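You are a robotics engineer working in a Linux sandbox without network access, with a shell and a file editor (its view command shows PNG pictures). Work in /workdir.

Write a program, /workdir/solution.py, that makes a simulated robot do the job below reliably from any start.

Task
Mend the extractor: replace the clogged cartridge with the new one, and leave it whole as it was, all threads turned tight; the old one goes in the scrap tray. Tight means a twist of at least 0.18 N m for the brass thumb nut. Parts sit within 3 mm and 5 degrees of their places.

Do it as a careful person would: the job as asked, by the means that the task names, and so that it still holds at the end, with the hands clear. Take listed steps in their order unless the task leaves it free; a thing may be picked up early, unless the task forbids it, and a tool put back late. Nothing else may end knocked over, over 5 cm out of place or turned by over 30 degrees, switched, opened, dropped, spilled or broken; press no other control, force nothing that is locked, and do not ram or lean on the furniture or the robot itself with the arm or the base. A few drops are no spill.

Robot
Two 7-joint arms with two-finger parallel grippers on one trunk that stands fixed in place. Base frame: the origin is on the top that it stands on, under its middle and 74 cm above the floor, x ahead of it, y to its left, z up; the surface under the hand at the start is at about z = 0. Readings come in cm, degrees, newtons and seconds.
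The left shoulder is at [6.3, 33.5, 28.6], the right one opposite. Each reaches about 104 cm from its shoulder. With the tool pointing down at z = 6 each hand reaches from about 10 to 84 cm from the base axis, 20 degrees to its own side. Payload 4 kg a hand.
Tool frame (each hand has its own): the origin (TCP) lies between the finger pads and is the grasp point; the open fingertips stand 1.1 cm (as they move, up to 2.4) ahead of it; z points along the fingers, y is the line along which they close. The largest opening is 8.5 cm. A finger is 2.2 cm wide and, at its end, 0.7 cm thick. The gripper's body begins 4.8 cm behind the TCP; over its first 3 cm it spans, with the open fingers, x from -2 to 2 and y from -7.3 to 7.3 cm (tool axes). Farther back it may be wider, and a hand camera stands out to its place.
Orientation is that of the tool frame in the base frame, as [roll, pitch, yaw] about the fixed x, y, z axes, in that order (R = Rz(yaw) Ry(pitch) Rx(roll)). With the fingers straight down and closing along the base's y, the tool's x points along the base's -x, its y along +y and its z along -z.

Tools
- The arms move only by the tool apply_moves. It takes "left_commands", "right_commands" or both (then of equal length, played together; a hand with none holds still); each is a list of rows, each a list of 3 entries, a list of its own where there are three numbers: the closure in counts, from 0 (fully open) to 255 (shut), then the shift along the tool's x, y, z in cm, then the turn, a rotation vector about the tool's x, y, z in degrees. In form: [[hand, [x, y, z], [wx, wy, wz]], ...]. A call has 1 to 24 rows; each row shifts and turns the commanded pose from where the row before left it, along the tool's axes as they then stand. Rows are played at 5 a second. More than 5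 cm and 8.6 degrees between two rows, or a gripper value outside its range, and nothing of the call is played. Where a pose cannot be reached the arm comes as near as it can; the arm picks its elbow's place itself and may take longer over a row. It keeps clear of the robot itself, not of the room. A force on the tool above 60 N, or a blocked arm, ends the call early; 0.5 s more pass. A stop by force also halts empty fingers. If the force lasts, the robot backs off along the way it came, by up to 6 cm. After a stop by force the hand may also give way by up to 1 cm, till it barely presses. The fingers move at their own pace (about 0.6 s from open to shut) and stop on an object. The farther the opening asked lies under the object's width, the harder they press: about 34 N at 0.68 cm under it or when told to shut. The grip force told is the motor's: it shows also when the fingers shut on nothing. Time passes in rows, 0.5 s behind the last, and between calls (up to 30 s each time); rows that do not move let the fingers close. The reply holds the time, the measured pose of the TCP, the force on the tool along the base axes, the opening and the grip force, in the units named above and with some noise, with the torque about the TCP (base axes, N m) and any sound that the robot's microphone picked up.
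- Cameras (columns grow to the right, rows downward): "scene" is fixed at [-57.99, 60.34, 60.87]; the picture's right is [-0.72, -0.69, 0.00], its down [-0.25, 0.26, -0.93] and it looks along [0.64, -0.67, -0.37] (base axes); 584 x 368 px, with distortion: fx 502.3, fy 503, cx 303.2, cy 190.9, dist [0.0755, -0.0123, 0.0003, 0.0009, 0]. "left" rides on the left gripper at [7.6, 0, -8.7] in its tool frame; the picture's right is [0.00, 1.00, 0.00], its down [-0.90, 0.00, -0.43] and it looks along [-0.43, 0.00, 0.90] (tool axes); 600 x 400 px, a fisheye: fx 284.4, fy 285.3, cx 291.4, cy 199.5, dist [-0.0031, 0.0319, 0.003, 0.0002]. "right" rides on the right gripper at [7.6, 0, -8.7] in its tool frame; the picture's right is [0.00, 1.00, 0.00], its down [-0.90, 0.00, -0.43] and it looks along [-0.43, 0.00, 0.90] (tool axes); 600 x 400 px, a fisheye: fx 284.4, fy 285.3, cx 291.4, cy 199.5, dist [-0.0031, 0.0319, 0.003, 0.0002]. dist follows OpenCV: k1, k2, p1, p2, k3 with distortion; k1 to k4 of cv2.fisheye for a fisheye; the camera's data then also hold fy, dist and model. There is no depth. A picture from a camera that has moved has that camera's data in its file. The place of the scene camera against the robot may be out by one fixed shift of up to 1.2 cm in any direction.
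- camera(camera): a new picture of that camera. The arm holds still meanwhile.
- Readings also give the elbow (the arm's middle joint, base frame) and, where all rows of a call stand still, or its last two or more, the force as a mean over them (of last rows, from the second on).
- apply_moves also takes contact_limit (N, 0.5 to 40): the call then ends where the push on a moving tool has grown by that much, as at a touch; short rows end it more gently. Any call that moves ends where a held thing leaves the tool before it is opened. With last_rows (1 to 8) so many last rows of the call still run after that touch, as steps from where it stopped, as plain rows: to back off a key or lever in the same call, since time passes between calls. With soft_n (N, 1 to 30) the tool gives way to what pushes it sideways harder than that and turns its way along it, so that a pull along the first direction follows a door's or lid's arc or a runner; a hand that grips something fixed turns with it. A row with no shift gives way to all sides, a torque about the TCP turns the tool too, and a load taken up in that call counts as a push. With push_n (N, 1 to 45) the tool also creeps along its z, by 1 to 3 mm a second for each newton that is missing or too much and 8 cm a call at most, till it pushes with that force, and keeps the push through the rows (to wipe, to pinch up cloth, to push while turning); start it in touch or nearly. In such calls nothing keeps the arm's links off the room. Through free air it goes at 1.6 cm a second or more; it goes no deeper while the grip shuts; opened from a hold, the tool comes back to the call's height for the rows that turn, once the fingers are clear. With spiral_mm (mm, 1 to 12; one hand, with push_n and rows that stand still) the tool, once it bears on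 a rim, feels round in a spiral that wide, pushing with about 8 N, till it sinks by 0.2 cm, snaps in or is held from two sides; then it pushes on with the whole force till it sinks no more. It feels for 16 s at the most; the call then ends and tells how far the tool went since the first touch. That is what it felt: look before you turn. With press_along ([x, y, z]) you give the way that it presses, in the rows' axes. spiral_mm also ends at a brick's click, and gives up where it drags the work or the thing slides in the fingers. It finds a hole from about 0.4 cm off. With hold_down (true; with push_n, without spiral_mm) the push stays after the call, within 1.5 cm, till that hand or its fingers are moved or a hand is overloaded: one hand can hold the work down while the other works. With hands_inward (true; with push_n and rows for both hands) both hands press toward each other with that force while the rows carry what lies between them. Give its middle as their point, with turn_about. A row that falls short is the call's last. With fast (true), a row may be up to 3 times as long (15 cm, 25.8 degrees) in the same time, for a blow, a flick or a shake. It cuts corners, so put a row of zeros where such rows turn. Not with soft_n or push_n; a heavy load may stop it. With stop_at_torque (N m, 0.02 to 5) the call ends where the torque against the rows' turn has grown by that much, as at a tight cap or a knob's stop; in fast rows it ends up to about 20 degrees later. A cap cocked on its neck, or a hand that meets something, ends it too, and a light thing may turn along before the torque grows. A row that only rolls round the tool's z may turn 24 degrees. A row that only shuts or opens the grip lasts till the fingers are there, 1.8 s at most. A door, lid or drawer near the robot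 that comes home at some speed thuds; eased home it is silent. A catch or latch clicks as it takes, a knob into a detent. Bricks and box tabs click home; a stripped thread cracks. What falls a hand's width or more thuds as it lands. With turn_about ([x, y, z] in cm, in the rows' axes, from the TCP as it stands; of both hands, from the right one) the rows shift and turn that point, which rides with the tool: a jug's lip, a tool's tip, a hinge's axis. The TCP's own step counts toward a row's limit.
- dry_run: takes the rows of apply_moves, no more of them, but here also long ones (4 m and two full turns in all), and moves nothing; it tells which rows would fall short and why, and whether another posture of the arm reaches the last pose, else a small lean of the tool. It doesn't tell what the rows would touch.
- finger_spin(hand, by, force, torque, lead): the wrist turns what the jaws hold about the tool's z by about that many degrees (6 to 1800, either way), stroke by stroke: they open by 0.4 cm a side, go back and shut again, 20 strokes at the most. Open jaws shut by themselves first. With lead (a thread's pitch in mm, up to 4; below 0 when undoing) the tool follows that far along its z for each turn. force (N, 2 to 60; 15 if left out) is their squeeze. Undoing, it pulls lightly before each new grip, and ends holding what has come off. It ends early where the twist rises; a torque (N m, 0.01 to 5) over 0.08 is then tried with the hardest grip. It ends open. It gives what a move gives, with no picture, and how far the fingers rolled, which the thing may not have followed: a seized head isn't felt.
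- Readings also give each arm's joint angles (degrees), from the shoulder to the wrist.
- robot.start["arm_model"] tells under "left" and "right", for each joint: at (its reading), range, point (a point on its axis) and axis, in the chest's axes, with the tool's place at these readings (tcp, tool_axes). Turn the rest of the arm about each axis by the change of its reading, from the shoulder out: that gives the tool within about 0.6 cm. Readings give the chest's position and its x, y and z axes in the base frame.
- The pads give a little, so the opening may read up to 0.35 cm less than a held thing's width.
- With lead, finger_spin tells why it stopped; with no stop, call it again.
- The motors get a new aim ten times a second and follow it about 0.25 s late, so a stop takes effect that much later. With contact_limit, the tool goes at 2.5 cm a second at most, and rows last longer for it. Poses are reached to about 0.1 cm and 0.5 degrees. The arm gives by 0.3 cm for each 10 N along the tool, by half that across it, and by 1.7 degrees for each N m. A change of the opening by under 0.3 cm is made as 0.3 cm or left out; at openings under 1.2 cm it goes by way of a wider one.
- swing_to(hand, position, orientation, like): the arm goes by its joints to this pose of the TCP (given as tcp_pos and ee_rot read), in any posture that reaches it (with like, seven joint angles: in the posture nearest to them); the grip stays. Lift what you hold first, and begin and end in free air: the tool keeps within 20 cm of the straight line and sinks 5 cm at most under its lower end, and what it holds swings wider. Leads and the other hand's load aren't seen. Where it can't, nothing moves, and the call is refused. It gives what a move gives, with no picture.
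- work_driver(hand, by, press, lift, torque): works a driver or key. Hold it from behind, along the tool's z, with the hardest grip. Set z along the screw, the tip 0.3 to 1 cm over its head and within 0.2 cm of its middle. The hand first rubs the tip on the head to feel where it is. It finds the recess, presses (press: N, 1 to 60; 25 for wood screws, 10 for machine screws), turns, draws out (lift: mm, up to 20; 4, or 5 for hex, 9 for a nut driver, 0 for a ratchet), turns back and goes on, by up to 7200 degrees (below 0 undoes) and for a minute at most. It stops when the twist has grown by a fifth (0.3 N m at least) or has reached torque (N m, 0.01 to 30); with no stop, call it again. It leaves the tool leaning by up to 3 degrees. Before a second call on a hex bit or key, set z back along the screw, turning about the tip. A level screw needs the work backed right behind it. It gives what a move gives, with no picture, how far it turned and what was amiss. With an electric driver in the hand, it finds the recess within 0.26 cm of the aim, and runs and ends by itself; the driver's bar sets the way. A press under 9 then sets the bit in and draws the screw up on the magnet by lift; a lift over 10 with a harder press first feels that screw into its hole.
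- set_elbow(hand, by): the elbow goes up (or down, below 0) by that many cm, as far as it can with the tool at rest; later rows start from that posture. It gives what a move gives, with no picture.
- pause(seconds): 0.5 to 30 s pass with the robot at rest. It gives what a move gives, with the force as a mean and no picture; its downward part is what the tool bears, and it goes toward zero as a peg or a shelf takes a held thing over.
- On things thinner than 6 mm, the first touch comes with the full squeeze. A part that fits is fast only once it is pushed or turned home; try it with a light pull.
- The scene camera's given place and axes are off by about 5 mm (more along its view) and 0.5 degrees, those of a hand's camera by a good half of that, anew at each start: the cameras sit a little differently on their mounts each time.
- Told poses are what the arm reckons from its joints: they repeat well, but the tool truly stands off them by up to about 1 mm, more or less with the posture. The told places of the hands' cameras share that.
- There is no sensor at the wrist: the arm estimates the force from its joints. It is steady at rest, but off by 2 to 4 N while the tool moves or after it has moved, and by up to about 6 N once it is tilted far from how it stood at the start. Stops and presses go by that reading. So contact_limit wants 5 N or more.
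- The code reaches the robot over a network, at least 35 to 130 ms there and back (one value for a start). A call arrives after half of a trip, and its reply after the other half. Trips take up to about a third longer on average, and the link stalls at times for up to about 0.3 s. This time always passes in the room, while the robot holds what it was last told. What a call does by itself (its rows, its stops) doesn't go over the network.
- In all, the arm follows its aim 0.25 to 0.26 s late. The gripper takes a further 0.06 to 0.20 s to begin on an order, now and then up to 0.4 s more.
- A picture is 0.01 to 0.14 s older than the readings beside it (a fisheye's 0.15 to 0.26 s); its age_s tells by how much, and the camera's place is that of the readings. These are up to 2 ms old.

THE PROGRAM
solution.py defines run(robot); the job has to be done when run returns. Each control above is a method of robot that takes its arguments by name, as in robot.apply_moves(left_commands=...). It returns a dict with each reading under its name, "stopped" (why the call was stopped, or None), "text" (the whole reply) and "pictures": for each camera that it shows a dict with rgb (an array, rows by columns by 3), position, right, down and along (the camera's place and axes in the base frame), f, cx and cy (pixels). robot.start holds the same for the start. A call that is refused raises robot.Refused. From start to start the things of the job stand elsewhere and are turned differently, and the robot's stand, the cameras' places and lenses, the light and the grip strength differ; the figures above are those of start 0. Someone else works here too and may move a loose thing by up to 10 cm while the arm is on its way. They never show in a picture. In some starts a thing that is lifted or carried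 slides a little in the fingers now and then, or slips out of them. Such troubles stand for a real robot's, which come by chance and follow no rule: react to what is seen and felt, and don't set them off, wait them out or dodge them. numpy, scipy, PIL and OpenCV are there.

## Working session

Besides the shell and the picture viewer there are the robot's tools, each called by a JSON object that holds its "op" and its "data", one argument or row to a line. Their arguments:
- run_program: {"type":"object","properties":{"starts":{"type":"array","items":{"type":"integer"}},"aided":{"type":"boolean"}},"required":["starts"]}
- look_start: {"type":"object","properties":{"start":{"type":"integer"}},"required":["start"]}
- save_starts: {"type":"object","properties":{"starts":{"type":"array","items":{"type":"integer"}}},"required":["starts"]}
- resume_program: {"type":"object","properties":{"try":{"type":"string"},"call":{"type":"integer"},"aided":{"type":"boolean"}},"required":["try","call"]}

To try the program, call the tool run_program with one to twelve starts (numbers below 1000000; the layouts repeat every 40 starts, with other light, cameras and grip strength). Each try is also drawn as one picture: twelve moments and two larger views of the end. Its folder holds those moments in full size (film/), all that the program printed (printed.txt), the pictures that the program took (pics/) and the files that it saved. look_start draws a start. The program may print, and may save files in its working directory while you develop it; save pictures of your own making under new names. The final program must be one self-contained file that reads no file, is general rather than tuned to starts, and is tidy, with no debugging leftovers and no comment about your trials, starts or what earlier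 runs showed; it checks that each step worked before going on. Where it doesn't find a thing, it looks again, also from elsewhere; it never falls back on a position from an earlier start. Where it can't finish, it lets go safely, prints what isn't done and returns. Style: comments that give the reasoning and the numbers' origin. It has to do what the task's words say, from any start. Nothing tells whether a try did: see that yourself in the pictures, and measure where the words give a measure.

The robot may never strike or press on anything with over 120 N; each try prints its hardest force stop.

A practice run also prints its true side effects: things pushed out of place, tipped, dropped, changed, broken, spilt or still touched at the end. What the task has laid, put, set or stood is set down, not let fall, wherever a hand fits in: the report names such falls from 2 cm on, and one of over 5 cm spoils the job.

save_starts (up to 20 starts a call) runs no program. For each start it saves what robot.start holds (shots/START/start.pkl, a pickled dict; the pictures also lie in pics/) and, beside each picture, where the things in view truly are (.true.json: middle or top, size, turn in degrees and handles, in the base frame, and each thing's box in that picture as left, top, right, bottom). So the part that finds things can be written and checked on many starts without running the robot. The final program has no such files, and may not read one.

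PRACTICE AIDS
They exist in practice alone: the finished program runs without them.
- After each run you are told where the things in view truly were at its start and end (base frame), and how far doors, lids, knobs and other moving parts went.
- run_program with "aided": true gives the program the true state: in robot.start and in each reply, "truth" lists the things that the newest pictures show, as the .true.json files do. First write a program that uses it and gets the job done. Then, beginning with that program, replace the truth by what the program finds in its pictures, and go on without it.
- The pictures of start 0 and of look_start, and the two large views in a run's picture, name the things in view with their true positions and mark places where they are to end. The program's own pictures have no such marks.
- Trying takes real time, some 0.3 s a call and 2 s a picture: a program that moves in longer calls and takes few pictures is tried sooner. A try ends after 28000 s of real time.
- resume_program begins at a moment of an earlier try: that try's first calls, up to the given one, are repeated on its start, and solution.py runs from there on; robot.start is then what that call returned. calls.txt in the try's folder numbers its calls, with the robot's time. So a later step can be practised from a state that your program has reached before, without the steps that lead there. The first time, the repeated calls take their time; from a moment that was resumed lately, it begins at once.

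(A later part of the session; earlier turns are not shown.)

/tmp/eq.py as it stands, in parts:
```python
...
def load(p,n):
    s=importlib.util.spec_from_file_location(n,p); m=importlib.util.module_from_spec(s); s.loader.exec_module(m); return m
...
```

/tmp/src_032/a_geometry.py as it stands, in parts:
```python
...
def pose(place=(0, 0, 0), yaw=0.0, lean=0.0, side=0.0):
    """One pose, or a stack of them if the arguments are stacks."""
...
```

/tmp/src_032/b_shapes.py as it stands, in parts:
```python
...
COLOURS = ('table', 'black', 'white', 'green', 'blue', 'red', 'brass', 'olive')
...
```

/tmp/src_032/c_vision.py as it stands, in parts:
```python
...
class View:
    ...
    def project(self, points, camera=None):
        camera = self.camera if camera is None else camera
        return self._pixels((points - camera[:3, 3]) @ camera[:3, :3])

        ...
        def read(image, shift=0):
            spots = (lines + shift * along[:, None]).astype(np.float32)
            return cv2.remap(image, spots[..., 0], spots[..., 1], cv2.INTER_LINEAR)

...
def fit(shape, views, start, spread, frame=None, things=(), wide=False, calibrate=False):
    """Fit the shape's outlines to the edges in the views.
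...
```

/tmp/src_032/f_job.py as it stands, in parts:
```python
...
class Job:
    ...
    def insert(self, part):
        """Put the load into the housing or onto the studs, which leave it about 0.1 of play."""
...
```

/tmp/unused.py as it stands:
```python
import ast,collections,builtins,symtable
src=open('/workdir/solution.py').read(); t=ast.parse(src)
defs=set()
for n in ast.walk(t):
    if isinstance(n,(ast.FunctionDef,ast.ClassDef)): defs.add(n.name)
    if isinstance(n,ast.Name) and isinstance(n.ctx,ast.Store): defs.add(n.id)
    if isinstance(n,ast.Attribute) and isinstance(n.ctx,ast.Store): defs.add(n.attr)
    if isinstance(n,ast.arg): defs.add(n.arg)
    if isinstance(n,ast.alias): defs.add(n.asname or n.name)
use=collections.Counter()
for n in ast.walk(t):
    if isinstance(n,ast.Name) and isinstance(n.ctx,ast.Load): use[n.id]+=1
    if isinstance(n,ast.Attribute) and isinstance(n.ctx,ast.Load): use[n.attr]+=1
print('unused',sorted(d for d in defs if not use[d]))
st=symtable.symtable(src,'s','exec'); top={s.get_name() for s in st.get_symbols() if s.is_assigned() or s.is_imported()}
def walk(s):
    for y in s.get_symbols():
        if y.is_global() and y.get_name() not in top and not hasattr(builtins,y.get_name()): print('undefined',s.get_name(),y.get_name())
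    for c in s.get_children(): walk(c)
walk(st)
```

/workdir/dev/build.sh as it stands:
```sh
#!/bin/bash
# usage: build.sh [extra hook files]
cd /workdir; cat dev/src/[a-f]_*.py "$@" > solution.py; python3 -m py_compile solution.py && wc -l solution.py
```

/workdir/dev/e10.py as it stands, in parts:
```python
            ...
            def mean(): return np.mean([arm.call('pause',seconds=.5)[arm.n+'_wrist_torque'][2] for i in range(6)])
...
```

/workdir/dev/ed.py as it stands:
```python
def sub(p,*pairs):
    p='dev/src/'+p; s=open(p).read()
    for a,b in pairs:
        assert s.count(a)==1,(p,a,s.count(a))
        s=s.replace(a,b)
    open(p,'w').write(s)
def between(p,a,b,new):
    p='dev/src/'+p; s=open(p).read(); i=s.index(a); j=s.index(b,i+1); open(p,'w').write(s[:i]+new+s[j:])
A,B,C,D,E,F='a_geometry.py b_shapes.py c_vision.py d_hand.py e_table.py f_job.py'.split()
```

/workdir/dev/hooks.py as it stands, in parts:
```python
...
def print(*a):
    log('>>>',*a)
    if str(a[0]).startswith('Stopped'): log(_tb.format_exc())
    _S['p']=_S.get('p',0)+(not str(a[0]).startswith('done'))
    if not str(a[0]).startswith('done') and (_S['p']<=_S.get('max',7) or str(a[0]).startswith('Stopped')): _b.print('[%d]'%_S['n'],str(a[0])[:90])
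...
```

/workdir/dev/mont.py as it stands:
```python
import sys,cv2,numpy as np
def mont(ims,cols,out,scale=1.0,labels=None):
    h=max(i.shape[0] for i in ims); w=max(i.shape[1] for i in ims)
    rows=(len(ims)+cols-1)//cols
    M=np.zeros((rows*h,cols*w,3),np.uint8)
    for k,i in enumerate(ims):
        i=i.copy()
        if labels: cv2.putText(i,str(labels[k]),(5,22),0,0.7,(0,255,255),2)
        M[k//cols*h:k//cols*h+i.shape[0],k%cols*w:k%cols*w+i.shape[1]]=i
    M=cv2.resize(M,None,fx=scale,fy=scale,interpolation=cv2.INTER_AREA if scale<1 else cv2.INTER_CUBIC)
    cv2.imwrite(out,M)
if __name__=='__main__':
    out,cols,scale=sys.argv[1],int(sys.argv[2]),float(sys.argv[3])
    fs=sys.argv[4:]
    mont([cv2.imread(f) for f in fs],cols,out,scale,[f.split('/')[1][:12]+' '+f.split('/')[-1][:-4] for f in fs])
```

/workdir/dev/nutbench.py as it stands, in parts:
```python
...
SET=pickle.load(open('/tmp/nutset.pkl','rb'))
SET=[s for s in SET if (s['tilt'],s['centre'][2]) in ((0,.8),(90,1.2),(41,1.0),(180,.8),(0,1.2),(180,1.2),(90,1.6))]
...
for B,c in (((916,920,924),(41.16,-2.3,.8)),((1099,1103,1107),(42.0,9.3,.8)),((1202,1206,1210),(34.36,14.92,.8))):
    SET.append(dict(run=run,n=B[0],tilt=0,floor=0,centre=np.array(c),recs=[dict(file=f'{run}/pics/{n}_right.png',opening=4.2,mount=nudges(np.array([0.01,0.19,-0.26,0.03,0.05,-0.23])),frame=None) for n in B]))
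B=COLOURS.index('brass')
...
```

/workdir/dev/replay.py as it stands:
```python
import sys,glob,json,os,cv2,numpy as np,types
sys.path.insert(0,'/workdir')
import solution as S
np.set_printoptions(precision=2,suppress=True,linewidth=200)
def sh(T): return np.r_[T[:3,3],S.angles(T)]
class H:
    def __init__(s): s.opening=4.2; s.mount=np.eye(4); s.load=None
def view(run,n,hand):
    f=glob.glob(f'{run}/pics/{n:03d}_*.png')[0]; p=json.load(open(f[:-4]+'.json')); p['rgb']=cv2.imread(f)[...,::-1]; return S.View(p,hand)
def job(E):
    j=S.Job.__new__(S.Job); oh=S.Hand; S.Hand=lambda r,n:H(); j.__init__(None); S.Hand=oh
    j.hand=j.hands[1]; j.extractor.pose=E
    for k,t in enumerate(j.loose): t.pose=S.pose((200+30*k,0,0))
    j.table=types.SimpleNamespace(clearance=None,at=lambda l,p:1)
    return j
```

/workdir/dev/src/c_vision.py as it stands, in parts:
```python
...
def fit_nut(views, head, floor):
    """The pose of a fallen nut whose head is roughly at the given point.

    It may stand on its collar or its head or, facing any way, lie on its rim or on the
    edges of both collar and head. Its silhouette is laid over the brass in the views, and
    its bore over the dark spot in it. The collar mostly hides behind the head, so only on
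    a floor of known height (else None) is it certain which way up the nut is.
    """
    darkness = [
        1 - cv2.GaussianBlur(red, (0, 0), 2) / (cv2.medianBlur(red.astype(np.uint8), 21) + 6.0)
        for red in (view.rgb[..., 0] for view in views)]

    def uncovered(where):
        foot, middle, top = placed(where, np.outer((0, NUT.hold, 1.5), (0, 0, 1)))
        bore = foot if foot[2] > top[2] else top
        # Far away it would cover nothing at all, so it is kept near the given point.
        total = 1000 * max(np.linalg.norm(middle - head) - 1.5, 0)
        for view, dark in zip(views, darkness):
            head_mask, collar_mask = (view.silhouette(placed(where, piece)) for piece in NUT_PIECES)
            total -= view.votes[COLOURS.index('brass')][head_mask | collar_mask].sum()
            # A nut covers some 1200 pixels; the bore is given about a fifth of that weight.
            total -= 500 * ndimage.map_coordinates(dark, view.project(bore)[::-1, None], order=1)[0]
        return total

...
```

```bash
cd /workdir && cat runs/033_start48001/printed.txt | head -60; ls runs/033_start48001; cat > /tmp/r11.py <<'EOF'
import sys; sys.path.insert(0,'/workdir/dev')
from replay import *
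import warnings; warnings.simplefilter('ignore')
run='runs/033_start48001'; j=job(S.pose((35,-30,0),-90)); h=j.hand
fs=sorted(glob.glob(run+'/pics/*.png'),key=lambda f:int(os.path.basename(f).split('_')[0]))
for f in fs[:22]:
    p=json.load(open(f[:-4]+'.json')); print(os.path.basename(f),np.round(p['position'],1),np.round(p['along'],2))
EOF
python3 /tmp/r11.py
```

```text
done: find the things
the first nut slipped out of the fingers
searching for the first nut
searching for the first nut
done: put the first nut on the table
done: put the second nut on the table
done: put the grille on the table
done: put the prefilter on the table
done: put the old cartridge in the scrap tray
done: put the new cartridge in its place
done: put the prefilter in its place
done: put the grille in its place
the first nut bears a twist of 0.41 N m
done: put the first nut in its place
the second nut won't go into its place
searching for the second nut
searching for the second nut
searching for the second nut
searching for the second nut
searching for the second nut
searching for the second nut
the second nut bears a twist of 0.46 N m
done: put the second nut in its place
done: see that the old cartridge is still in the tray
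calls.txt
film
film.png
pics
printed.txt
solution.py
000_scene.png [-18.9  51.1  52.6] [ 0.39 -0.8  -0.46]
000_left.png [38.3 -2.4 45.6] [ 0.43 -0.   -0.9 ]
000_right.png [ 33.4 -47.3  42. ] [ 0.43 -0.   -0.9 ]
006_left.png [39.6 33.  43.6] [-0.43 -0.   -0.9 ]
012_right.png [ 39.5 -33.   43.5] [-0.43  0.   -0.9 ]
015_left.png [35.6 10.  43.6] [-0.43  0.   -0.9 ]
019_left.png [53.2 11.3 43.7] [-0.41  0.15 -0.9 ]
025_right.png [ 35.5 -10.1  43.6] [-0.43  0.   -0.9 ]
028_right.png [ 53.2 -11.4  43.5] [-0.41 -0.15 -0.9 ]
037_right.png [ 43.1 -29.2  34.5] [-0.42 -0.04 -0.91]
042_right.png [ 38.3 -20.   26.4] [-0.17 -0.39 -0.9 ]
047_right.png [ 40.1 -29.4  24.3] [-0.43 -0.05 -0.9 ]
052_right.png [ 40.3 -39.   26.3] [-0.25  0.34 -0.91]
056_right.png [ 42.4 -40.9  30.8] [-0.42  0.09 -0.9 ]
061_right.png [ 42.2 -40.9  22.6] [-0.42  0.09 -0.9 ]
201_right.png [ 37.3 -46.5  25.5] [-0.13  0.41 -0.9 ]
206_right.png [ 42.3 -40.9  25.6] [-0.42  0.09 -0.9 ]
210_right.png [ 40.1 -33.7  25.6] [-0.3  -0.32 -0.9 ]
215_right.png [ 38.1 -46.   26.9] [-0.14  0.4  -0.9 ]
219_right.png [ 42.9 -40.3  27. ] [-0.42  0.08 -0.9 ]
224_right.png [ 40.5 -33.   26.9] [-0.28 -0.32 -0.9 ]
228_right.png [ 43.6 -29.2  19.3] [-0.48 -0.56 -0.68]
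```

```bash
cd /workdir && cat > /tmp/r11.py <<'EOF'
import sys; sys.path.insert(0,'/workdir/dev')
from replay import *
import warnings; warnings.simplefilter('ignore')
from scipy import ndimage, optimize
run='runs/033_start48001'; j=job(S.pose((35,-30,0),-90)); h=j.hand
cal=[37,42,47,52]
E,q=S.fit(S.WHOLE_EXTRACTOR,[view(run,n,h) for n in cal],j.extractor.pose,(1,1,0,0,0,3),wide=True,calibrate=True,things=[(S.HOUSING,j.extractor.pose)]); print(sh(E),q,sh(h.mount),h.mount[:3,3]); j.extractor.pose=E
fs=sorted(glob.glob(run+'/pics/*.png'),key=lambda f:int(os.path.basename(f).split('_')[0]))
for f in fs:
    n=int(os.path.basename(f).split('_')[0])
    if n>880:
        p=json.load(open(f[:-4]+'.json')); print(os.path.basename(f),np.round(p['position'],1),np.round(p['along'],2),p.get('age_s'))
def bore(V,c):
    rays=[]
    for v in V:
        red=v.rgb[...,0]; d=1-cv2.GaussianBlur(red,(0,0),2)/(cv2.medianBlur(red.astype(np.uint8),21)+6.0)
        x,y=v.project(np.array(c)).astype(int); w=d[y-12:y+13,x-12:x+13]; w=np.maximum(w-0.6*w.max(),0); cy,cx=ndimage.center_of_mass(w)
        rays.append((v,np.array([x-12+cx,y-12+cy])))
    r=optimize.least_squares(lambda p:np.concatenate([v.project(p)-px for v,px in rays]),c)
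    return r.x,np.abs(r.fun).max()
for B,c in (((916,920,924),(41.16,-2.3,1.5)),((1099,1103,1107),(42.0,9.3,1.5)),((1202,1206,1210),(34.36,14.92,1.5))):
    print(B,bore([view(run,n,h) for n in B],c))
EOF
python3 /tmp/r11.py
```

```text
[ 34.86 -30.06   0.   -89.82   0.     0.  ] 0.977859778597786 [ 0.01  0.19 -0.26  0.03  0.05 -0.23] [ 0.01  0.19 -0.26]
883_right.png [ 41.8 -17.9  19.7] [-0.4  -0.17 -0.9 ] 0.216
893_right.png [46.7  2.5 15.1] [-0.33 -0.28 -0.9 ] 0.232
904_right.png [48.2 -4.8 25.6] [-0.41  0.14 -0.9 ] 0.212
908_right.png [46.9  2.6 25.6] [-0.33 -0.28 -0.9 ] 0.21
912_right.png [39.6  5.1 25.6] [ 0.08 -0.42 -0.9 ] 0.209
916_right.png [48.4 -5.3 19.8] [-0.41  0.14 -0.9 ] 0.229
920_right.png [47.   2.3 19.8] [-0.33 -0.28 -0.9 ] 0.218
924_right.png [39.7  4.8 19.9] [ 0.08 -0.42 -0.9 ] 0.226
935_left.png [ 36.8 -34.4  35. ] [-0.14  0.3  -0.94] 0.201
939_left.png [ 44.  -29.8  26.9] [-0.38  0.06 -0.92] 0.192
943_left.png [ 36.9 -34.3  24.3] [-0.18  0.39 -0.9 ] 0.2
948_left.png [ 28.6 -36.9  26.8] [ 0.21  0.32 -0.92] 0.175
952_left.png [ 35.  -13.1  13.2] [ 0.35  0.62 -0.7 ] 0.202
960_left.png [ 35.8 -11.6   9.2] [ 0.35  0.62 -0.7 ] 0.201
969_left.png [40.1 -3.4 17.6] [-0.14 -0.43 -0.89] 0.193
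980_left.png [ 36.4 -13.8  25.6] [ 0.15  0.41 -0.9 ] 0.187
985_left.png [ 44.1 -12.4  25.7] [-0.28  0.34 -0.9 ] 0.198
989_left.png [46.6 -5.2 25.8] [-0.42 -0.07 -0.9 ] 0.173
993_left.png [ 37.1 -14.1  20. ] [ 0.15  0.41 -0.9 ] 0.194
997_left.png [ 44.6 -12.7  19.9] [-0.28  0.34 -0.9 ] 0.192
1001_left.png [47.1 -5.7 20.1] [-0.42 -0.08 -0.9 ] 0.2
1008_right.png [43.3  4.4 13.6] [-0.23 -0.65 -0.73] 0.22
1018_right.png [42.9  2.9  9.5] [-0.23 -0.64 -0.73] 0.217
1025_right.png [37.5 18.7 12.8] [ 0.23 -0.64 -0.73] 0.234
1034_right.png [48.9  6.6 25.5] [-0.42  0.08 -0.9 ] 0.224
1038_right.png [46.3 13.9 25.6] [-0.28 -0.33 -0.9 ] 0.209
1043_right.png [38.8 15.3 25.6] [ 0.14 -0.4  -0.9 ] 0.236
1047_right.png [48.7  7.6 19.8] [-0.42  0.07 -0.9 ] 0.207
1051_right.png [46.1 14.7 19.9] [-0.28 -0.33 -0.9 ] 0.215
1055_right.png [38.6 16.1 19.9] [ 0.14 -0.4  -0.9 ] 0.223
1060_right.png [35.3 20.  13. ] [ 0.32 -0.64 -0.7 ] 0.236
1067_right.png [36.3 18.4  9.2] [ 0.31 -0.64 -0.7 ] 0.227
1075_right.png [38.8  9.8 17.5] [ 0.44 -0.07 -0.9 ] 0.217
1086_right.png [49.5  7.9 25.6] [-0.42  0.08 -0.9 ] 0.212
1091_right.png [46.9 15.1 25.6] [-0.28 -0.32 -0.9 ] 0.233
1095_right.png [39.4 16.5 25.5] [ 0.15 -0.4  -0.9 ] 0.221
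1099_right.png [49.3  8.  19.9] [-0.42  0.08 -0.9 ] 0.208
1103_right.png [46.8 15.2 19.9] [-0.28 -0.33 -0.9 ] 0.23
1107_right.png [39.3 16.5 19.8] [ 0.14 -0.41 -0.9 ] 0.228
1111_right.png [49.9 18.7 13. ] [-0.46 -0.54 -0.7 ] 0.219
1118_right.png [48.8 17.3  9. ] [-0.46 -0.54 -0.7 ] 0.231
1125_right.png [32.8 13.9 17.8] [ 0.44 -0.01 -0.9 ] 0.234
1135_right.png [43.7 13.6 25.5] [-0.43  0.02 -0.9 ] 0.222
1140_right.png [40.  20.3 25.6] [-0.23 -0.36 -0.9 ] 0.213
1145_right.png [32.6 20.7 25.6] [ 0.19 -0.38 -0.9 ] 0.228
1149_right.png [43.7 13.7 19.9] [-0.43  0.02 -0.9 ] 0.225
1153_right.png [40.3 20.5 19.8] [-0.23 -0.36 -0.9 ] 0.213
1157_right.png [32.6 20.9 19.8] [ 0.2  -0.38 -0.9 ] 0.232
1161_right.png [23.7 15.7 13.1] [ 0.71 -0.08 -0.7 ] 0.206
1169_right.png [25.4 15.6  9.1] [ 0.71 -0.09 -0.7 ] 0.208
1178_right.png [35.9 12.1 17.5] [-0.21  0.39 -0.89] 0.237
1189_right.png [41.8 14.8 25.6] [-0.43  0.   -0.9 ] 0.228
1193_right.png [38.2 21.5 25.6] [-0.22 -0.37 -0.9 ] 0.217
1197_right.png [30.7 21.6 25.6] [ 0.2  -0.38 -0.9 ] 0.225
1202_right.png [42.1 14.7 19.9] [-0.43  0.01 -0.9 ] 0.205
1206_right.png [38.3 21.4 19.9] [-0.22 -0.37 -0.9 ] 0.237
1210_right.png [30.8 21.5 19.9] [ 0.21 -0.38 -0.9 ] 0.212
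1214_right.png [38.2 21.4 16.4] [-0.22 -0.36 -0.91] 0.21
1226_right.png [38.2 21.4 12.1] [-0.23 -0.37 -0.9 ] 0.236
1232_right.png [ 42.  -18.   19.6] [-0.4  -0.17 -0.9 ] 0.236
1396_right.png [ 40.9 -25.5  25.8] [-0.34  0.26 -0.9 ] 0.232
1400_right.png [ 42.  -17.9  25.7] [-0.4  -0.17 -0.9 ] 0.22
1404_right.png [ 35.8 -13.3  25.8] [-0.05 -0.43 -0.9 ] 0.208
1409_right.png [ 26.2 -66.2  24.5] [-0.23  0.37 -0.9 ] 0.207
1413_right.png [ 26.1 -66.2  24.9] [-0.23  0.37 -0.9 ] 0.237
(916, 920, 924) (array([40.94, -2.49,  1.51]), np.float64(0.17911548567894897))
(1099, 1103, 1107) (array([41.94,  9.29,  1.5 ]), np.float64(0.11705456824944349))
(1202, 1206, 1210) (array([34.35, 14.93,  1.47]), np.float64(0.09188016253096976))
```

```bash
cd /workdir && python3 - <<'EOF'
exec(open('dev/ed.py').read())
sub(C,('''    darkness = [
        1 - cv2.GaussianBlur(red, (0, 0), 2) / (cv2.medianBlur(red.astype(np.uint8), 21) + 6.0)
        for red in (view.rgb[..., 0] for view in views)]
''','''    def brass_and_dark(view):
        brass, red = view.votes[COLOURS.index('brass')], view.rgb[..., 0]
        if floor == 0:
            # A face that mirrors a lamp is white, but on the bare table nothing else is
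            # both bright and no bigger than two nuts.
            patches, _ = ndimage.label(view.clear * view.rgb.mean(2) > 1.3 * view.table.mean())
            brass = np.where(np.bincount(patches.ravel())[patches] < 3000, 1, brass)
        around = cv2.medianBlur(red.astype(np.uint8), 21) + 6.0
        return brass, 1 - cv2.GaussianBlur(red, (0, 0), 2) / around

    maps = [brass_and_dark(view) for view in views]
'''),('''        for view, dark in zip(views, darkness):
''','''        for view, (brass, dark) in zip(views, maps):
'''),('''            total -= view.votes[COLOURS.index('brass')][head_mask | collar_mask].sum()
''','''            total -= brass[head_mask | collar_mask].sum()
'''))
EOF
sed -i 's/mount=nudges(np.array(\[0.01,0.19,-0.26,0.03,0.05,-0.23\]))/mount=pose((0.01,0.19,-0.26),0.03,0.05,-0.23)/' dev/nutbench.py
cat >> dev/nutbench.py <<'EOF'
    for s,r in list(zip(SET,R))[-3:]: print(s['n'],{k:round(v) for k,v in r.items()})
EOF
OMP_NUM_THREADS=1 OPENBLAS_NUM_THREADS=1 timeout 570 python3 dev/nutbench.py old
```

```text
  wrong runs/025_start39 487 0 {0: 217, 180: 320, 41: -68, 90: -297}
  wrong runs/025_start8 196 0 {0: 19, 180: 155, 41: -78, 90: -343}
  wrong runs/027_start13 1034 180 {0: -1235, 180: -1424, 41: -1620, 90: -1968}
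  wrong runs/032_start7 1090 0 {0: -2828, 180: -2988, 41: -2705, 90: -2518}
old 295 {0: (125, [-513.0, 108.0, 249.0, 299.0]), 90: (35, [326.0, 402.0, 843.0, 934.0]), 41: (28, [84.0, 172.0, 276.0, 334.0]), 180: (24, [-543.0, 117.0, 141.0, 162.0])}
916 {0: -3958, 180: -3736, 41: -3594, 90: -3082}
1099 {0: -3967, 180: -3788, 41: -3631, 90: -3180}
1202 {0: -4053, 180: -3842, 41: -3702, 90: -3218}
```

```bash
cd /workdir && bash dev/build.sh && python3 /tmp/unused.py; awk 'length>100' solution.py | wc -l; wc -l solution.py; diff /tmp/solution_clean_032.py solution.py; cp solution.py /tmp/solution_clean_034.py; rm -rf /tmp/src_034; cp -r dev/src /tmp/src_034
```

```text
1838 solution.py
unused ['_', '__init__', 'run']
0
1838 solution.py
547,549c547,557
<     darkness = [
<         1 - cv2.GaussianBlur(red, (0, 0), 2) / (cv2.medianBlur(red.astype(np.uint8), 21) + 6.0)
<         for red in (view.rgb[..., 0] for view in views)]
---
>     def brass_and_dark(view):
>         brass, red = view.votes[COLOURS.index('brass')], view.rgb[..., 0]
>         if floor == 0:
>             # A face that mirrors a lamp is white, but on the bare table nothing else is
>             # both bright and no bigger than two nuts.
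>             patches, _ = ndimage.label(view.clear * view.rgb.mean(2) > 1.3 * view.table.mean())
>             brass = np.where(np.bincount(patches.ravel())[patches] < 3000, 1, brass)
>         around = cv2.medianBlur(red.astype(np.uint8), 21) + 6.0
>         return brass, 1 - cv2.GaussianBlur(red, (0, 0), 2) / around
> 
>     maps = [brass_and_dark(view) for view in views]
556c564
<         for view, dark in zip(views, darkness):
---
>         for view, (brass, dark) in zip(views, maps):
558c566
<             total -= view.votes[COLOURS.index('brass')][head_mask | collar_mask].sum()
---
>             total -= brass[head_mask | collar_mask].sum()
```

{"op": "run_program", "data": {
  "starts": [52009,53012,54017,55025,56001,57010,58013,59016,60019,61024,62027,63034]
}}

```text
start 52009: the program ran to its end; ended at 1579 s after 935 calls; force stops 0; side effects: none; picture: runs/034_start52009/film.png
truly, at the start (base frame, cm): new cartridge middle [25.4, 11.0, 1.5], turned -161.0 degrees; blue prefilter middle [25.0, -20.0, 4.5], turned -90.0 degrees; black grille middle [25.0, -20.0, 6.9], turned -90.0 degrees; brass thumb nut middle [25.0, -10.8, 7.0], turned -90.0 degrees; brass thumb nut middle [25.0, -29.2, 7.0], turned -90.0 degrees; scrap tray top [23.3, -45.9, 0.4], turned -108.0 degrees; leaflet middle [50.5, -15.8, 13.3], turned -83.0 degrees; blue paint jar middle [63.0, -51.0, 5.1], turned -106.0 degrees; red paint jar middle [45.0, 16.0, 5.1], turned -74.0 degrees; green paint jar middle [33.0, -80.0, 5.1], turned -79.0 degrees; scrap tray middle [23.3, -45.9, 1.5], turned -108.0 degrees; dried pour middle [54.0, -72.0, 0.9], turned -93.0 degrees; orange paint jar middle [63.0, 13.0, 5.1], turned -110.0 degrees
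truly, at the end (base frame, cm): blue prefilter middle [25.0, -20.0, 4.5], turned -90.0 degrees; black grille middle [24.9, -20.0, 6.9], turned -90.0 degrees; brass thumb nut middle [25.0, -10.8, 6.9], turned 159.0 degrees; brass thumb nut middle [25.0, -29.2, 6.9], turned -123.0 degrees; clogged cartridge middle [23.3, -45.9, 1.9], turned -161.0 degrees; scrap tray top [23.3, -45.9, 0.4], turned -108.0 degrees; purple paint jar middle [35.0, 41.0, 5.1], turned -100.0 degrees; blue paint jar middle [19.0, 42.0, 5.1], turned -102.0 degrees; leaflet middle [50.5, -15.8, 13.3], turned -83.0 degrees; red paint jar middle [45.0, 16.0, 5.1], turned -74.0 degrees; scrap tray middle [23.3, -45.9, 1.5], turned -108.0 degrees; dried pour middle [58.0, 35.0, 0.9], turned -95.0 degrees
done: find the things
done: put the first nut on the table
done: put the second nut on the table
done: put the grille on the table
done: put the prefilter on the table
done: put the old cartridge in the scrap tray
done: put the new cartridge in its place
done: put the prefilter in its place
done: put the grille in its place
the first nut bears a twist of 0.50 N m
done: put the first nut in its place
the second nut bears a twist of 0.37 N m
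done: put the second nut in its place
done: see that the old cartridge is still in the tray

start 53012: the program ran to its end; ended at 1592 s after 934 calls; force stops 0; side effects: none; picture: runs/034_start53012/film.png
truly, at the start (base frame, cm): new cartridge middle [23.8, 50.5, 1.5], turned 63.0 degrees; blue prefilter middle [30.0, 25.0, 4.5], turned -90.0 degrees; black grille middle [30.0, 25.0, 6.9], turned -90.0 degrees; brass thumb nut middle [30.0, 34.2, 7.0], turned -90.0 degrees; brass thumb nut middle [30.0, 15.8, 7.0], turned -90.0 degrees; scrap tray top [33.1, -7.9, 0.4], turned -103.0 degrees; red paint jar middle [50.0, 61.0, 5.1], turned -74.0 degrees; purple paint jar middle [40.0, 86.0, 5.1], turned -100.0 degrees; orange paint jar middle [68.0, 58.0, 5.1], turned -110.0 degrees; blue paint jar middle [24.0, 87.0, 5.1], turned -102.0 degrees; dried pour middle [63.0, 80.0, 0.9], turned -95.0 degrees; scrap tray middle [33.1, -7.9, 1.5], turned -103.0 degrees; leaflet middle [64.6, 22.4, 13.3], turned -86.0 degrees
truly, at the end (base frame, cm): blue prefilter middle [30.0, 25.0, 4.5], turned -90.0 degrees; black grille middle [30.1, 24.9, 6.9], turned -90.0 degrees; brass thumb nut middle [30.0, 34.2, 6.9], turned -92.0 degrees; brass thumb nut middle [30.0, 15.8, 6.9], turned -98.0 degrees; clogged cartridge middle [33.1, -7.7, 1.9], turned -115.0 degrees; scrap tray top [33.1, -7.9, 0.4], turned -103.0 degrees; green paint jar middle [38.0, -35.0, 5.1], turned -79.0 degrees; yellow paint jar middle [23.0, -37.0, 5.1], turned -85.0 degrees; scrap tray middle [33.1, -7.9, 1.5], turned -103.0 degrees; leaflet middle [64.6, 22.4, 13.3], turned -86.0 degrees; dried pour middle [59.0, -27.0, 0.9], turned -93.0 degrees;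 red paint jar middle [50.0, 61.0, 5.1], turned -74.0 degrees
done: find the things
done: put the first nut on the table
done: put the second nut on the table
done: put the grille on the table
done: put the prefilter on the table
done: put the old cartridge in the scrap tray
done: put the new cartridge in its place
done: put the prefilter in its place
done: put the grille in its place
the first nut bears a twist of 0.47 N m
done: put the first nut in its place
the second nut bears a twist of 0.42 N m
done: put the second nut in its place
done: see that the old cartridge is still in the tray

start 54017: the program ran to its end; ended at 1536 s after 937 calls; force stops 0; side effects: none; picture: runs/034_start54017/film.png
truly, at the start (base frame, cm): new cartridge middle [18.0, 0.0, 1.5], turned 26.0 degrees; blue prefilter middle [30.0, -25.0, 4.5], turned -90.0 degrees; black grille middle [30.0, -25.0, 6.9], turned -90.0 degrees; brass thumb nut middle [30.0, -15.8, 7.0], turned -90.0 degrees; brass thumb nut middle [30.0, -34.2, 7.0], turned -90.0 degrees; scrap tray top [21.2, -52.7, 0.4], turned -109.0 degrees; red paint jar middle [50.0, 11.0, 5.1], turned -74.0 degrees; leaflet middle [61.1, -24.3, 13.3], turned -85.0 degrees; orange paint jar middle [68.0, 8.0, 5.1], turned -110.0 degrees; scrap tray middle [21.2, -52.7, 1.5], turned -109.0 degrees; blue paint jar middle [68.0, -56.0, 5.1], turned -106.0 degrees
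truly, at the end (base frame, cm): new cartridge middle [30.0, -25.1, 1.9], turned 29.0 degrees; blue prefilter middle [30.0, -25.0, 4.5], turned -90.0 degrees; black grille middle [30.0, -25.0, 6.9], turned -90.0 degrees; brass thumb nut middle [30.0, -15.8, 6.9], turned -158.0 degrees; brass thumb nut middle [30.0, -34.2, 6.9], turned -165.0 degrees; clogged cartridge middle [21.3, -52.6, 1.9], turned -161.0 degrees; scrap tray top [21.2, -52.7, 0.4], turned -109.0 degrees; purple paint jar middle [40.0, 36.0, 5.1], turned -100.0 degrees; blue paint jar middle [24.0, 37.0, 5.1], turned -102.0 degrees; leaflet middle [61.1, -24.3, 13.3], turned -85.0 degrees; scrap tray middle [21.2, -52.7, 1.5], turned -109.0 degrees; red paint jar middle [50.0, 11.0, 5.1], turned -74.0 degrees
done: find the things
done: put the first nut on the table
done: put the second nut on the table
done: put the grille on the table
done: put the prefilter on the table
done: put the old cartridge in the scrap tray
done: put the new cartridge in its place
done: put the prefilter in its place
done: put the grille in its place
the first nut bears a twist of 0.41 N m
done: put the first nut in its place
the second nut bears a twist of 0.39 N m
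done: put the second nut in its place
done: see that the old cartridge is still in the tray

start 55025: the program ran to its end; ended at 1718 s after 1001 calls; force stops 0; side effects: none; picture: runs/034_start55025/film.png
truly, at the start (base frame, cm): new cartridge middle [17.9, -11.7, 1.5], turned -20.0 degrees; blue prefilter middle [25.0, -30.0, 4.5], turned -90.0 degrees; black grille middle [25.0, -30.0, 6.9], turned -90.0 degrees; brass thumb nut middle [25.0, -20.8, 7.0], turned -90.0 degrees; brass thumb nut middle [25.0, -39.2, 7.0], turned -90.0 degrees; scrap tray top [21.8, -58.4, 0.4], turned -103.0 degrees; red paint jar middle [45.0, 6.0, 5.1], turned -74.0 degrees; scrap tray middle [21.8, -58.4, 1.5], turned -103.0 degrees; blue paint jar middle [63.0, -61.0, 5.1], turned -106.0 degrees; orange paint jar middle [63.0, 3.0, 5.1], turned -110.0 degrees; leaflet middle [52.0, -29.6, 13.3], turned -70.0 degrees; green paint jar middle [33.0, -90.0, 5.1], turned -79.0 degrees; dried pour middle [54.0, -82.0, 0.9], turned -93.0 degrees
truly, at the end (base frame, cm): blue prefilter middle [25.0, -30.1, 4.5], turned -90.0 degrees; black grille middle [25.0, -30.1, 6.9], turned -90.0 degrees; brass thumb nut middle [25.0, -20.8, 6.9], turned -117.0 degrees; brass thumb nut middle [25.0, -39.2, 6.9], turned -168.0 degrees; clogged cartridge middle [21.9, -58.4, 1.9], turned -157.0 degrees; scrap tray top [21.8, -58.4, 0.4], turned -103.0 degrees; purple paint jar middle [35.0, 31.0, 5.1], turned -100.0 degrees; blue paint jar middle [19.0, 32.0, 5.1], turned -102.0 degrees; leaflet middle [52.0, -29.6, 13.3], turned -70.0 degrees; red paint jar middle [45.0, 6.0, 5.1], turned -74.0 degrees; dried pour middle [58.0, 25.0, 0.9], turned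 -95.0 degrees; scrap tray middle [21.8, -58.4, 1.5], turned -103.0 degrees
done: find the things
done: put the first nut on the table
done: put the second nut on the table
the grille slipped out of the fingers
searching for the grille
done: put the grille on the table
done: put the prefilter on the table
done: put the old cartridge in the scrap tray
done: put the new cartridge in its place
done: put the prefilter in its place
done: put the grille in its place
the first nut bears a twist of 0.37 N m
done: put the first nut in its place
the second nut bears a twist of 0.40 N m
done: put the second nut in its place
done: see that the old cartridge is still in the tray

start 56001: the program ran to its end; ended at 1504 s after 908 calls; force stops 0; side effects: none; picture: runs/034_start56001/film.png
truly, at the start (base frame, cm): new cartridge middle [16.7, 9.8, 1.5], turned -30.0 degrees; blue prefilter middle [35.0, -30.0, 4.5], turned -90.0 degrees; black grille middle [35.0, -30.0, 6.9], turned -90.0 degrees; brass thumb nut middle [35.0, -20.8, 7.0], turned -90.0 degrees; brass thumb nut middle [35.0, -39.2, 7.0], turned -90.0 degrees; scrap tray top [22.3, -59.7, 0.4], turned -60.0 degrees; red paint jar middle [55.0, 6.0, 5.1], turned -74.0 degrees; leaflet middle [57.0, -29.7, 13.3], turned -90.0 degrees; orange paint jar middle [73.0, 3.0, 5.1], turned -110.0 degrees; scrap tray middle [22.3, -59.7, 1.5], turned -60.0 degrees
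truly, at the end (base frame, cm): new cartridge middle [35.1, -30.0, 1.9], turned -100.0 degrees; blue prefilter middle [35.0, -30.0, 4.5], turned -90.0 degrees; black grille middle [35.1, -30.1, 6.9], turned -90.0 degrees; brass thumb nut middle [35.0, -20.8, 6.9], turned -86.0 degrees; brass thumb nut middle [35.0, -39.2, 6.9], turned -167.0 degrees; clogged cartridge middle [22.3, -59.7, 1.9], turned -155.0 degrees; scrap tray top [22.3, -59.7, 0.4], turned -60.0 degrees; blue paint jar middle [29.0, 32.0, 5.1], turned -102.0 degrees; purple paint jar middle [45.0, 31.0, 5.1], turned -100.0 degrees; leaflet middle [57.0, -29.7, 13.3], turned -90.0 degrees; scrap tray middle [22.3, -59.7, 1.5], turned -60.0 degrees
done: find the things
done: put the first nut on the table
done: put the second nut on the table
done: put the grille on the table
done: put the prefilter on the table
done: put the old cartridge in the scrap tray
done: put the new cartridge in its place
done: put the prefilter in its place
done: put the grille in its place
the first nut bears a twist of 0.54 N m
done: put the first nut in its place
the second nut bears a twist of 0.47 N m
done: put the second nut in its place
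done: see that the old cartridge is still in the tray

start 57010: the program ran to its end; ended at 1640 s after 1009 calls; force stops 0; side effects: none; picture: runs/034_start57010/film.png
truly, at the start (base frame, cm): new cartridge middle [34.7, 11.0, 1.5], turned -130.0 degrees; blue prefilter middle [35.0, -30.0, 4.5], turned -90.0 degrees; black grille middle [35.0, -30.0, 6.9], turned -90.0 degrees; brass thumb nut middle [35.0, -20.8, 7.0], turned -90.0 degrees; brass thumb nut middle [35.0, -39.2, 7.0], turned -90.0 degrees; scrap tray top [23.5, -55.7, 0.4], turned -99.0 degrees; red paint jar middle [55.0, 6.0, 5.1], turned -74.0 degrees; orange paint jar middle [73.0, 3.0, 5.1], turned -110.0 degrees; leaflet middle [68.4, -29.6, 13.3], turned -88.0 degrees; scrap tray middle [23.5, -55.7, 1.5], turned -99.0 degrees; dried pour middle [68.0, 25.0, 0.9], turned -95.0 degrees; purple paint jar middle [45.0, 31.0, 5.1], turned -100.0 degrees
truly, at the end (base frame, cm): new cartridge middle [35.0, -30.0, 1.9], turned 177.0 degrees; blue prefilter middle [35.0, -30.0, 4.5], turned -90.0 degrees; black grille middle [35.0, -30.0, 6.9], turned -90.0 degrees; brass thumb nut middle [35.0, -20.8, 6.9], turned -46.0 degrees; brass thumb nut middle [35.0, -39.2, 6.9], turned -127.0 degrees; clogged cartridge middle [23.5, -55.6, 1.9], turned -148.0 degrees; scrap tray top [23.5, -55.7, 0.4], turned -99.0 degrees; blue paint jar middle [29.0, 32.0, 5.1], turned -102.0 degrees; purple paint jar middle [45.0, 31.0, 5.1], turned -100.0 degrees; scrap tray middle [23.5, -55.7, 1.5], turned -99.0 degrees; leaflet middle [68.4, -29.6, 13.3], turned -88.0 degrees
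done: find the things
done: put the first nut on the table
searching for the second nut
done: put the second nut on the table
done: put the grille on the table
done: put the prefilter on the table
done: put the old cartridge in the scrap tray
the new cartridge slipped out of the fingers
searching for the new cartridge
done: put the new cartridge in its place
done: put the prefilter in its place
the fingers missed the grille
searching for the grille
done: put the grille in its place
the first nut bears a twist of 0.38 N m
done: put the first nut in its place
the second nut bears a twist of 0.43 N m
done: put the second nut in its place
done: see that the old cartridge is still in the tray

start 58013: the program ran to its end; ended at 1605 s after 1032 calls; force stops 0; side effects: none; picture: runs/034_start58013/film.png
truly, at the start (base frame, cm): new cartridge middle [26.1, 8.9, 1.5], turned 115.0 degrees; blue prefilter middle [35.0, -30.0, 4.5], turned -90.0 degrees; black grille middle [35.0, -30.0, 6.9], turned -90.0 degrees; brass thumb nut middle [35.0, -20.8, 7.0], turned -90.0 degrees; brass thumb nut middle [35.0, -39.2, 7.0], turned -90.0 degrees; scrap tray top [30.9, -56.9, 0.4], turned -51.0 degrees; red paint jar middle [55.0, 6.0, 5.1], turned -74.0 degrees; scrap tray middle [30.9, -56.9, 1.5], turned -51.0 degrees; leaflet middle [65.7, -29.8, 13.3], turned -85.0 degrees; blue paint jar middle [73.0, -61.0, 5.1], turned -106.0 degrees; orange paint jar middle [73.0, 3.0, 5.1], turned -110.0 degrees
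truly, at the end (base frame, cm): new cartridge middle [35.0, -30.1, 1.9], turned 91.0 degrees; blue prefilter middle [35.0, -30.1, 4.5], turned -89.0 degrees; black grille middle [35.0, -30.0, 6.9], turned -90.0 degrees; brass thumb nut middle [35.0, -20.8, 6.9], turned 178.0 degrees; brass thumb nut middle [35.0, -39.2, 6.9], turned -174.0 degrees; clogged cartridge middle [31.0, -56.9, 1.9], turned -140.0 degrees; scrap tray top [30.9, -56.9, 0.4], turned -51.0 degrees; blue paint jar middle [29.0, 32.0, 5.1], turned -102.0 degrees; purple paint jar middle [45.0, 31.0, 5.1], turned -100.0 degrees; scrap tray middle [30.9, -56.9, 1.5], turned -51.0 degrees; leaflet middle [65.7, -29.8, 13.3], turned -85.0 degrees
done: find the things
done: put the first nut on the table
searching for the second nut
done: put the second nut on the table
done: put the grille on the table
done: put the prefilter on the table
done: put the old cartridge in the scrap tray
the fingers met something above the new cartridge
searching for the new cartridge
done: put the new cartridge in its place
done: put the prefilter in its place
done: put the grille in its place
the first nut bears a twist of 0.48 N m
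done: put the first nut in its place
the second nut bears a twist of 0.56 N m
done: put the second nut in its place
done: see that the old cartridge is still in the tray

start 59016: the program ran to its end; ended at 1624 s after 971 calls; force stops 0; side effects: none; picture: runs/034_start59016/film.png
truly, at the start (base frame, cm): new cartridge middle [22.5, 3.1, 1.5], turned -49.0 degrees; blue prefilter middle [30.0, -25.0, 4.5], turned -90.0 degrees; black grille middle [30.0, -25.0, 6.9], turned -90.0 degrees; brass thumb nut middle [30.0, -15.8, 7.0], turned -90.0 degrees; brass thumb nut middle [30.0, -34.2, 7.0], turned -90.0 degrees; scrap tray top [19.6, -51.2, 0.4], turned -86.0 degrees; blue paint jar middle [68.0, -56.0, 5.1], turned -106.0 degrees; leaflet middle [52.4, -26.6, 13.3], turned -82.0 degrees; green paint jar middle [38.0, -85.0, 5.1], turned -79.0 degrees; red paint jar middle [50.0, 11.0, 5.1], turned -74.0 degrees; scrap tray middle [19.6, -51.2, 1.5], turned -86.0 degrees; dried pour middle [59.0, -77.0, 0.9], turned -93.0 degrees; orange paint jar middle [68.0, 8.0, 5.1], turned -110.0 degrees; yellow paint jar middle [23.0, -87.0, 5.1], turned -85.0 degrees
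truly, at the end (base frame, cm): blue prefilter middle [30.0, -25.1, 4.5], turned -90.0 degrees; black grille middle [30.1, -25.0, 6.9], turned -90.0 degrees; brass thumb nut middle [30.0, -15.8, 6.9], turned -130.0 degrees; brass thumb nut middle [30.0, -34.2, 6.9], turned 162.0 degrees; clogged cartridge middle [19.7, -51.2, 1.9], turned -162.0 degrees; scrap tray top [19.6, -51.2, 0.4], turned -86.0 degrees; blue paint jar middle [24.0, 37.0, 5.1], turned -102.0 degrees; purple paint jar middle [40.0, 36.0, 5.1], turned -100.0 degrees; leaflet middle [52.4, -26.6, 13.3], turned -82.0 degrees; scrap tray middle [19.6, -51.2, 1.5], turned -86.0 degrees
done: find the things
done: put the first nut on the table
done: put the second nut on the table
done: put the grille on the table
done: put the prefilter on the table
done: put the old cartridge in the scrap tray
the fingers missed the new cartridge
searching for the new cartridge
done: put the new cartridge in its place
done: put the prefilter in its place
done: put the grille in its place
the first nut bears a twist of 0.59 N m
done: put the first nut in its place
the second nut bears a twist of 0.41 N m
done: put the second nut in its place
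done: see that the old cartridge is still in the tray

start 60019: the program ran to its end; ended at 1615 s after 996 calls; force stops 0; side effects: none; picture: runs/034_start60019/film.png
truly, at the start (base frame, cm): new cartridge middle [24.0, 49.9, 1.5], turned -116.0 degrees; blue prefilter middle [25.0, 20.0, 4.5], turned -90.0 degrees; black grille middle [25.0, 20.0, 6.9], turned -90.0 degrees; brass thumb nut middle [25.0, 29.2, 7.0], turned -90.0 degrees; brass thumb nut middle [25.0, 10.8, 7.0], turned -90.0 degrees; scrap tray top [17.4, -8.5, 0.4], turned -72.0 degrees; red paint jar middle [45.0, 56.0, 5.1], turned -74.0 degrees; leaflet middle [49.1, 21.0, 13.3], turned -98.0 degrees; orange paint jar middle [63.0, 53.0, 5.1], turned -110.0 degrees; scrap tray middle [17.4, -8.5, 1.5], turned -72.0 degrees; blue paint jar middle [63.0, -11.0, 5.1], turned -106.0 degrees; purple paint jar middle [35.0, 81.0, 5.1], turned -100.0 degrees; dried pour middle [58.0, 75.0, 0.9], turned -95.0 degrees
truly, at the end (base frame, cm): new cartridge middle [25.1, 20.0, 1.9], turned 155.0 degrees; blue prefilter middle [25.0, 20.1, 4.5], turned -90.0 degrees; black grille middle [25.1, 20.0, 6.9], turned -90.0 degrees; brass thumb nut middle [25.0, 29.2, 6.9], turned -163.0 degrees; brass thumb nut middle [25.0, 10.8, 6.9], turned -170.0 degrees; clogged cartridge middle [17.4, -8.3, 1.9], turned -155.0 degrees; scrap tray top [17.4, -8.5, 0.4], turned -72.0 degrees; green paint jar middle [33.0, -40.0, 5.1], turned -79.0 degrees; yellow paint jar middle [18.0, -42.0, 5.1], turned -85.0 degrees; red paint jar middle [45.0, 56.0, 5.1], turned -74.0 degrees; blue paint jar middle [19.0, 82.0, 5.1], turned -102.0 degrees; dried pour middle [54.0,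 -32.0, 0.9], turned -93.0 degrees; purple paint jar middle [35.0, 81.0, 5.1], turned -100.0 degrees; scrap tray middle [17.4, -8.5, 1.5], turned -72.0 degrees
done: find the things
done: put the first nut on the table
done: put the second nut on the table
done: put the grille on the table
done: put the prefilter on the table
the old cartridge is no longer where it was
searching for the old cartridge
done: put the old cartridge in the scrap tray
the fingers missed the new cartridge
searching for the new cartridge
done: put the new cartridge in its place
done: put the prefilter in its place
done: put the grille in its place
the first nut bears a twist of 0.38 N m
done: put the first nut in its place
the second nut bears a twist of 0.37 N m
done: put the second nut in its place
done: see that the old cartridge is still in the tray

start 61024: the program ran to its end; ended at 1468 s after 895 calls; force stops 0; side effects: none; picture: runs/034_start61024/film.png
truly, at the start (base frame, cm): new cartridge middle [21.5, 2.4, 1.5], turned 141.0 degrees; blue prefilter middle [35.0, -30.0, 4.5], turned -90.0 degrees; black grille middle [35.0, -30.0, 6.9], turned -90.0 degrees; brass thumb nut middle [35.0, -20.8, 7.0], turned -90.0 degrees; brass thumb nut middle [35.0, -39.2, 7.0], turned -90.0 degrees; scrap tray top [22.3, -64.2, 0.4], turned -57.0 degrees; red paint jar middle [55.0, 6.0, 5.1], turned -74.0 degrees; scrap tray middle [22.3, -64.2, 1.5], turned -57.0 degrees; blue paint jar middle [73.0, -61.0, 5.1], turned -106.0 degrees; leaflet middle [60.9, -29.1, 13.3], turned -82.0 degrees; green paint jar middle [43.0, -90.0, 5.1], turned -79.0 degrees; dried pour middle [64.0, -82.0, 0.9], turned -93.0 degrees; orange paint jar middle [73.0,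 3.0, 5.1], turned -110.0 degrees; yellow paint jar middle [28.0, -92.0, 5.1], turned -85.0 degrees
truly, at the end (base frame, cm): new cartridge middle [35.1, -30.0, 1.9], turned 81.0 degrees; blue prefilter middle [35.0, -30.1, 4.5], turned -90.0 degrees; black grille middle [35.0, -30.0, 6.9], turned -90.0 degrees; brass thumb nut middle [35.0, -20.8, 6.9], turned -176.0 degrees; brass thumb nut middle [35.0, -39.2, 6.9], turned -107.0 degrees; clogged cartridge middle [22.3, -64.4, 1.9], turned -159.0 degrees; scrap tray top [22.3, -64.2, 0.4], turned -57.0 degrees; blue paint jar middle [29.0, 32.0, 5.1], turned -102.0 degrees; purple paint jar middle [45.0, 31.0, 5.1], turned -100.0 degrees; leaflet middle [60.9, -29.1, 13.3], turned -82.0 degrees
done: find the things
done: put the first nut on the table
done: put the second nut on the table
done: put the grille on the table
done: put the prefilter on the table
done: put the old cartridge in the scrap tray
done: put the new cartridge in its place
done: put the prefilter in its place
done: put the grille in its place
the first nut bears a twist of 0.48 N m
done: put the first nut in its place
the second nut bears a twist of 0.52 N m
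done: put the second nut in its place
done: see that the old cartridge is still in the tray

start 62027: the program ran to its end; ended at 1556 s after 986 calls; force stops 0; side effects: none; picture: runs/034_start62027/film.png
truly, at the start (base frame, cm): new cartridge middle [29.3, 8.0, 1.5], turned 56.0 degrees; blue prefilter middle [35.0, -30.0, 4.5], turned -90.0 degrees; black grille middle [35.0, -30.0, 6.9], turned -90.0 degrees; brass thumb nut middle [35.0, -20.8, 7.0], turned -90.0 degrees; brass thumb nut middle [35.0, -39.2, 7.0], turned -90.0 degrees; scrap tray top [20.3, -63.6, 0.4], turned -118.0 degrees; red paint jar middle [55.0, 6.0, 5.1], turned -74.0 degrees; leaflet middle [62.9, -26.5, 13.3], turned -80.0 degrees; scrap tray middle [20.3, -63.6, 1.5], turned -118.0 degrees; orange paint jar middle [73.0, 3.0, 5.1], turned -110.0 degrees
truly, at the end (base frame, cm): new cartridge middle [35.0, -30.0, 1.9], turned 2.0 degrees; blue prefilter middle [35.0, -30.0, 4.5], turned -90.0 degrees; black grille middle [35.0, -30.0, 6.9], turned -90.0 degrees; brass thumb nut middle [35.0, -20.8, 6.9], turned -173.0 degrees; brass thumb nut middle [35.0, -39.2, 6.9], turned -133.0 degrees; clogged cartridge middle [20.3, -63.5, 1.9], turned -160.0 degrees; scrap tray top [20.3, -63.6, 0.4], turned -118.0 degrees; blue paint jar middle [29.0, 32.0, 5.1], turned -102.0 degrees; purple paint jar middle [45.0, 31.0, 5.1], turned -100.0 degrees; leaflet middle [62.9, -26.5, 13.3], turned -80.0 degrees
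done: find the things
done: put the first nut on the table
done: put the second nut on the table
done: put the grille on the table
done: put the prefilter on the table
done: put the old cartridge in the scrap tray
done: put the new cartridge in its place
done: put the prefilter in its place
done: put the grille in its place
the first nut bears a twist of 0.36 N m
done: put the first nut in its place
the second nut bears a twist of 0.40 N m
done: put the second nut in its place
done: see that the old cartridge is still in the tray

start 63034: the program ran to its end; ended at 1656 s after 990 calls; force stops 0; side effects: none; picture: runs/034_start63034/film.png
truly, at the start (base frame, cm): new cartridge middle [20.8, 13.3, 1.5], turned 48.0 degrees; blue prefilter middle [35.0, -30.0, 4.5], turned -90.0 degrees; black grille middle [35.0, -30.0, 6.9], turned -90.0 degrees; brass thumb nut middle [35.0, -20.8, 7.0], turned -90.0 degrees; brass thumb nut middle [35.0, -39.2, 7.0], turned -90.0 degrees; scrap tray top [22.3, -68.8, 0.4], turned -88.0 degrees; red paint jar middle [55.0, 6.0, 5.1], turned -74.0 degrees; leaflet middle [60.0, -28.9, 13.3], turned -72.0 degrees; orange paint jar middle [73.0, 3.0, 5.1], turned -110.0 degrees; scrap tray middle [22.3, -68.8, 1.5], turned -88.0 degrees; green paint jar middle [43.0, -90.0, 5.1], turned -79.0 degrees; blue paint jar middle [73.0, -61.0, 5.1], turned -106.0 degrees; dried pour middle [64.0, -82.0, 0.9], turned -93.0 degrees; yellow paint jar middle [28.0, -92.0, 5.1], turned -85.0 degrees
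truly, at the end (base frame, cm): new cartridge middle [35.0, -30.0, 1.9], turned -19.0 degrees; blue prefilter middle [35.0, -30.0, 4.5], turned -90.0 degrees; black grille middle [35.0, -30.0, 6.9], turned -90.0 degrees; brass thumb nut middle [35.0, -20.8, 6.9], turned -174.0 degrees; brass thumb nut middle [35.0, -39.2, 6.9], turned -134.0 degrees; clogged cartridge middle [22.3, -68.8, 1.9], turned -162.0 degrees; scrap tray top [22.3, -68.8, 0.4], turned -88.0 degrees; blue paint jar middle [29.0, 32.0, 5.1], turned -102.0 degrees; purple paint jar middle [45.0, 31.0, 5.1], turned -100.0 degrees; leaflet middle [60.0, -28.9, 13.3], turned -72.0 degrees
done: find the things
done: put the first nut on the table
done: put the second nut on the table
done: put the grille on the table
done: put the prefilter on the table
done: put the old cartridge in the scrap tray
done: put the new cartridge in its place
done: put the prefilter in its place
done: put the grille in its place
the first nut bears a twist of 0.37 N m
done: put the first nut in its place
the second nut bears a twist of 0.39 N m
done: put the second nut in its place
done: see that the old cartridge is still in the tray
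```

```bash
cd /workdir && python3 dev/endchk.py /tmp/end.png runs/034_start* && head -5 runs/034_start59016/calls.txt && grep -c . runs/034_start59016/calls.txt && sed -n 505,540p runs/034_start59016/calls.txt | cut -c1-200
```

```text
1 1.0 s apply_moves
2 1.8 s apply_moves
3 5.0 s apply_moves
4 8.2 s apply_moves
5 9.0 s apply_moves
971
505 863.2 s apply_moves
506 864.0 s apply_moves
507 864.9 s apply_moves
508 865.7 s apply_moves
509 865.8 s camera
510 869.9 s apply_moves
511 870.7 s apply_moves
512 871.5 s apply_moves
513 871.5 s camera
514 873.0 s apply_moves
515 876.8 s apply_moves
516 877.6 s apply_moves
517 877.7 s camera
518 878.7 s apply_moves
519 882.7 s apply_moves
520 883.5 s apply_moves
521 884.7 s apply_moves
522 886.1 s apply_moves
523 886.9 s apply_moves
524 887.0 s camera
525 889.1 s apply_moves
526 892.3 s apply_moves
527 895.4 s apply_moves
528 896.2 s apply_moves
529 897.0 s apply_moves
530 897.1 s camera
531 898.1 s apply_moves
532 898.9 s apply_moves
533 899.7 s apply_moves
534 900.5 s apply_moves
535 901.3 s apply_moves
536 902.1 s apply_moves
537 905.3 s apply_moves
538 907.9 s apply_moves
539 909.5 s apply_moves
540 911.1 s apply_moves
```

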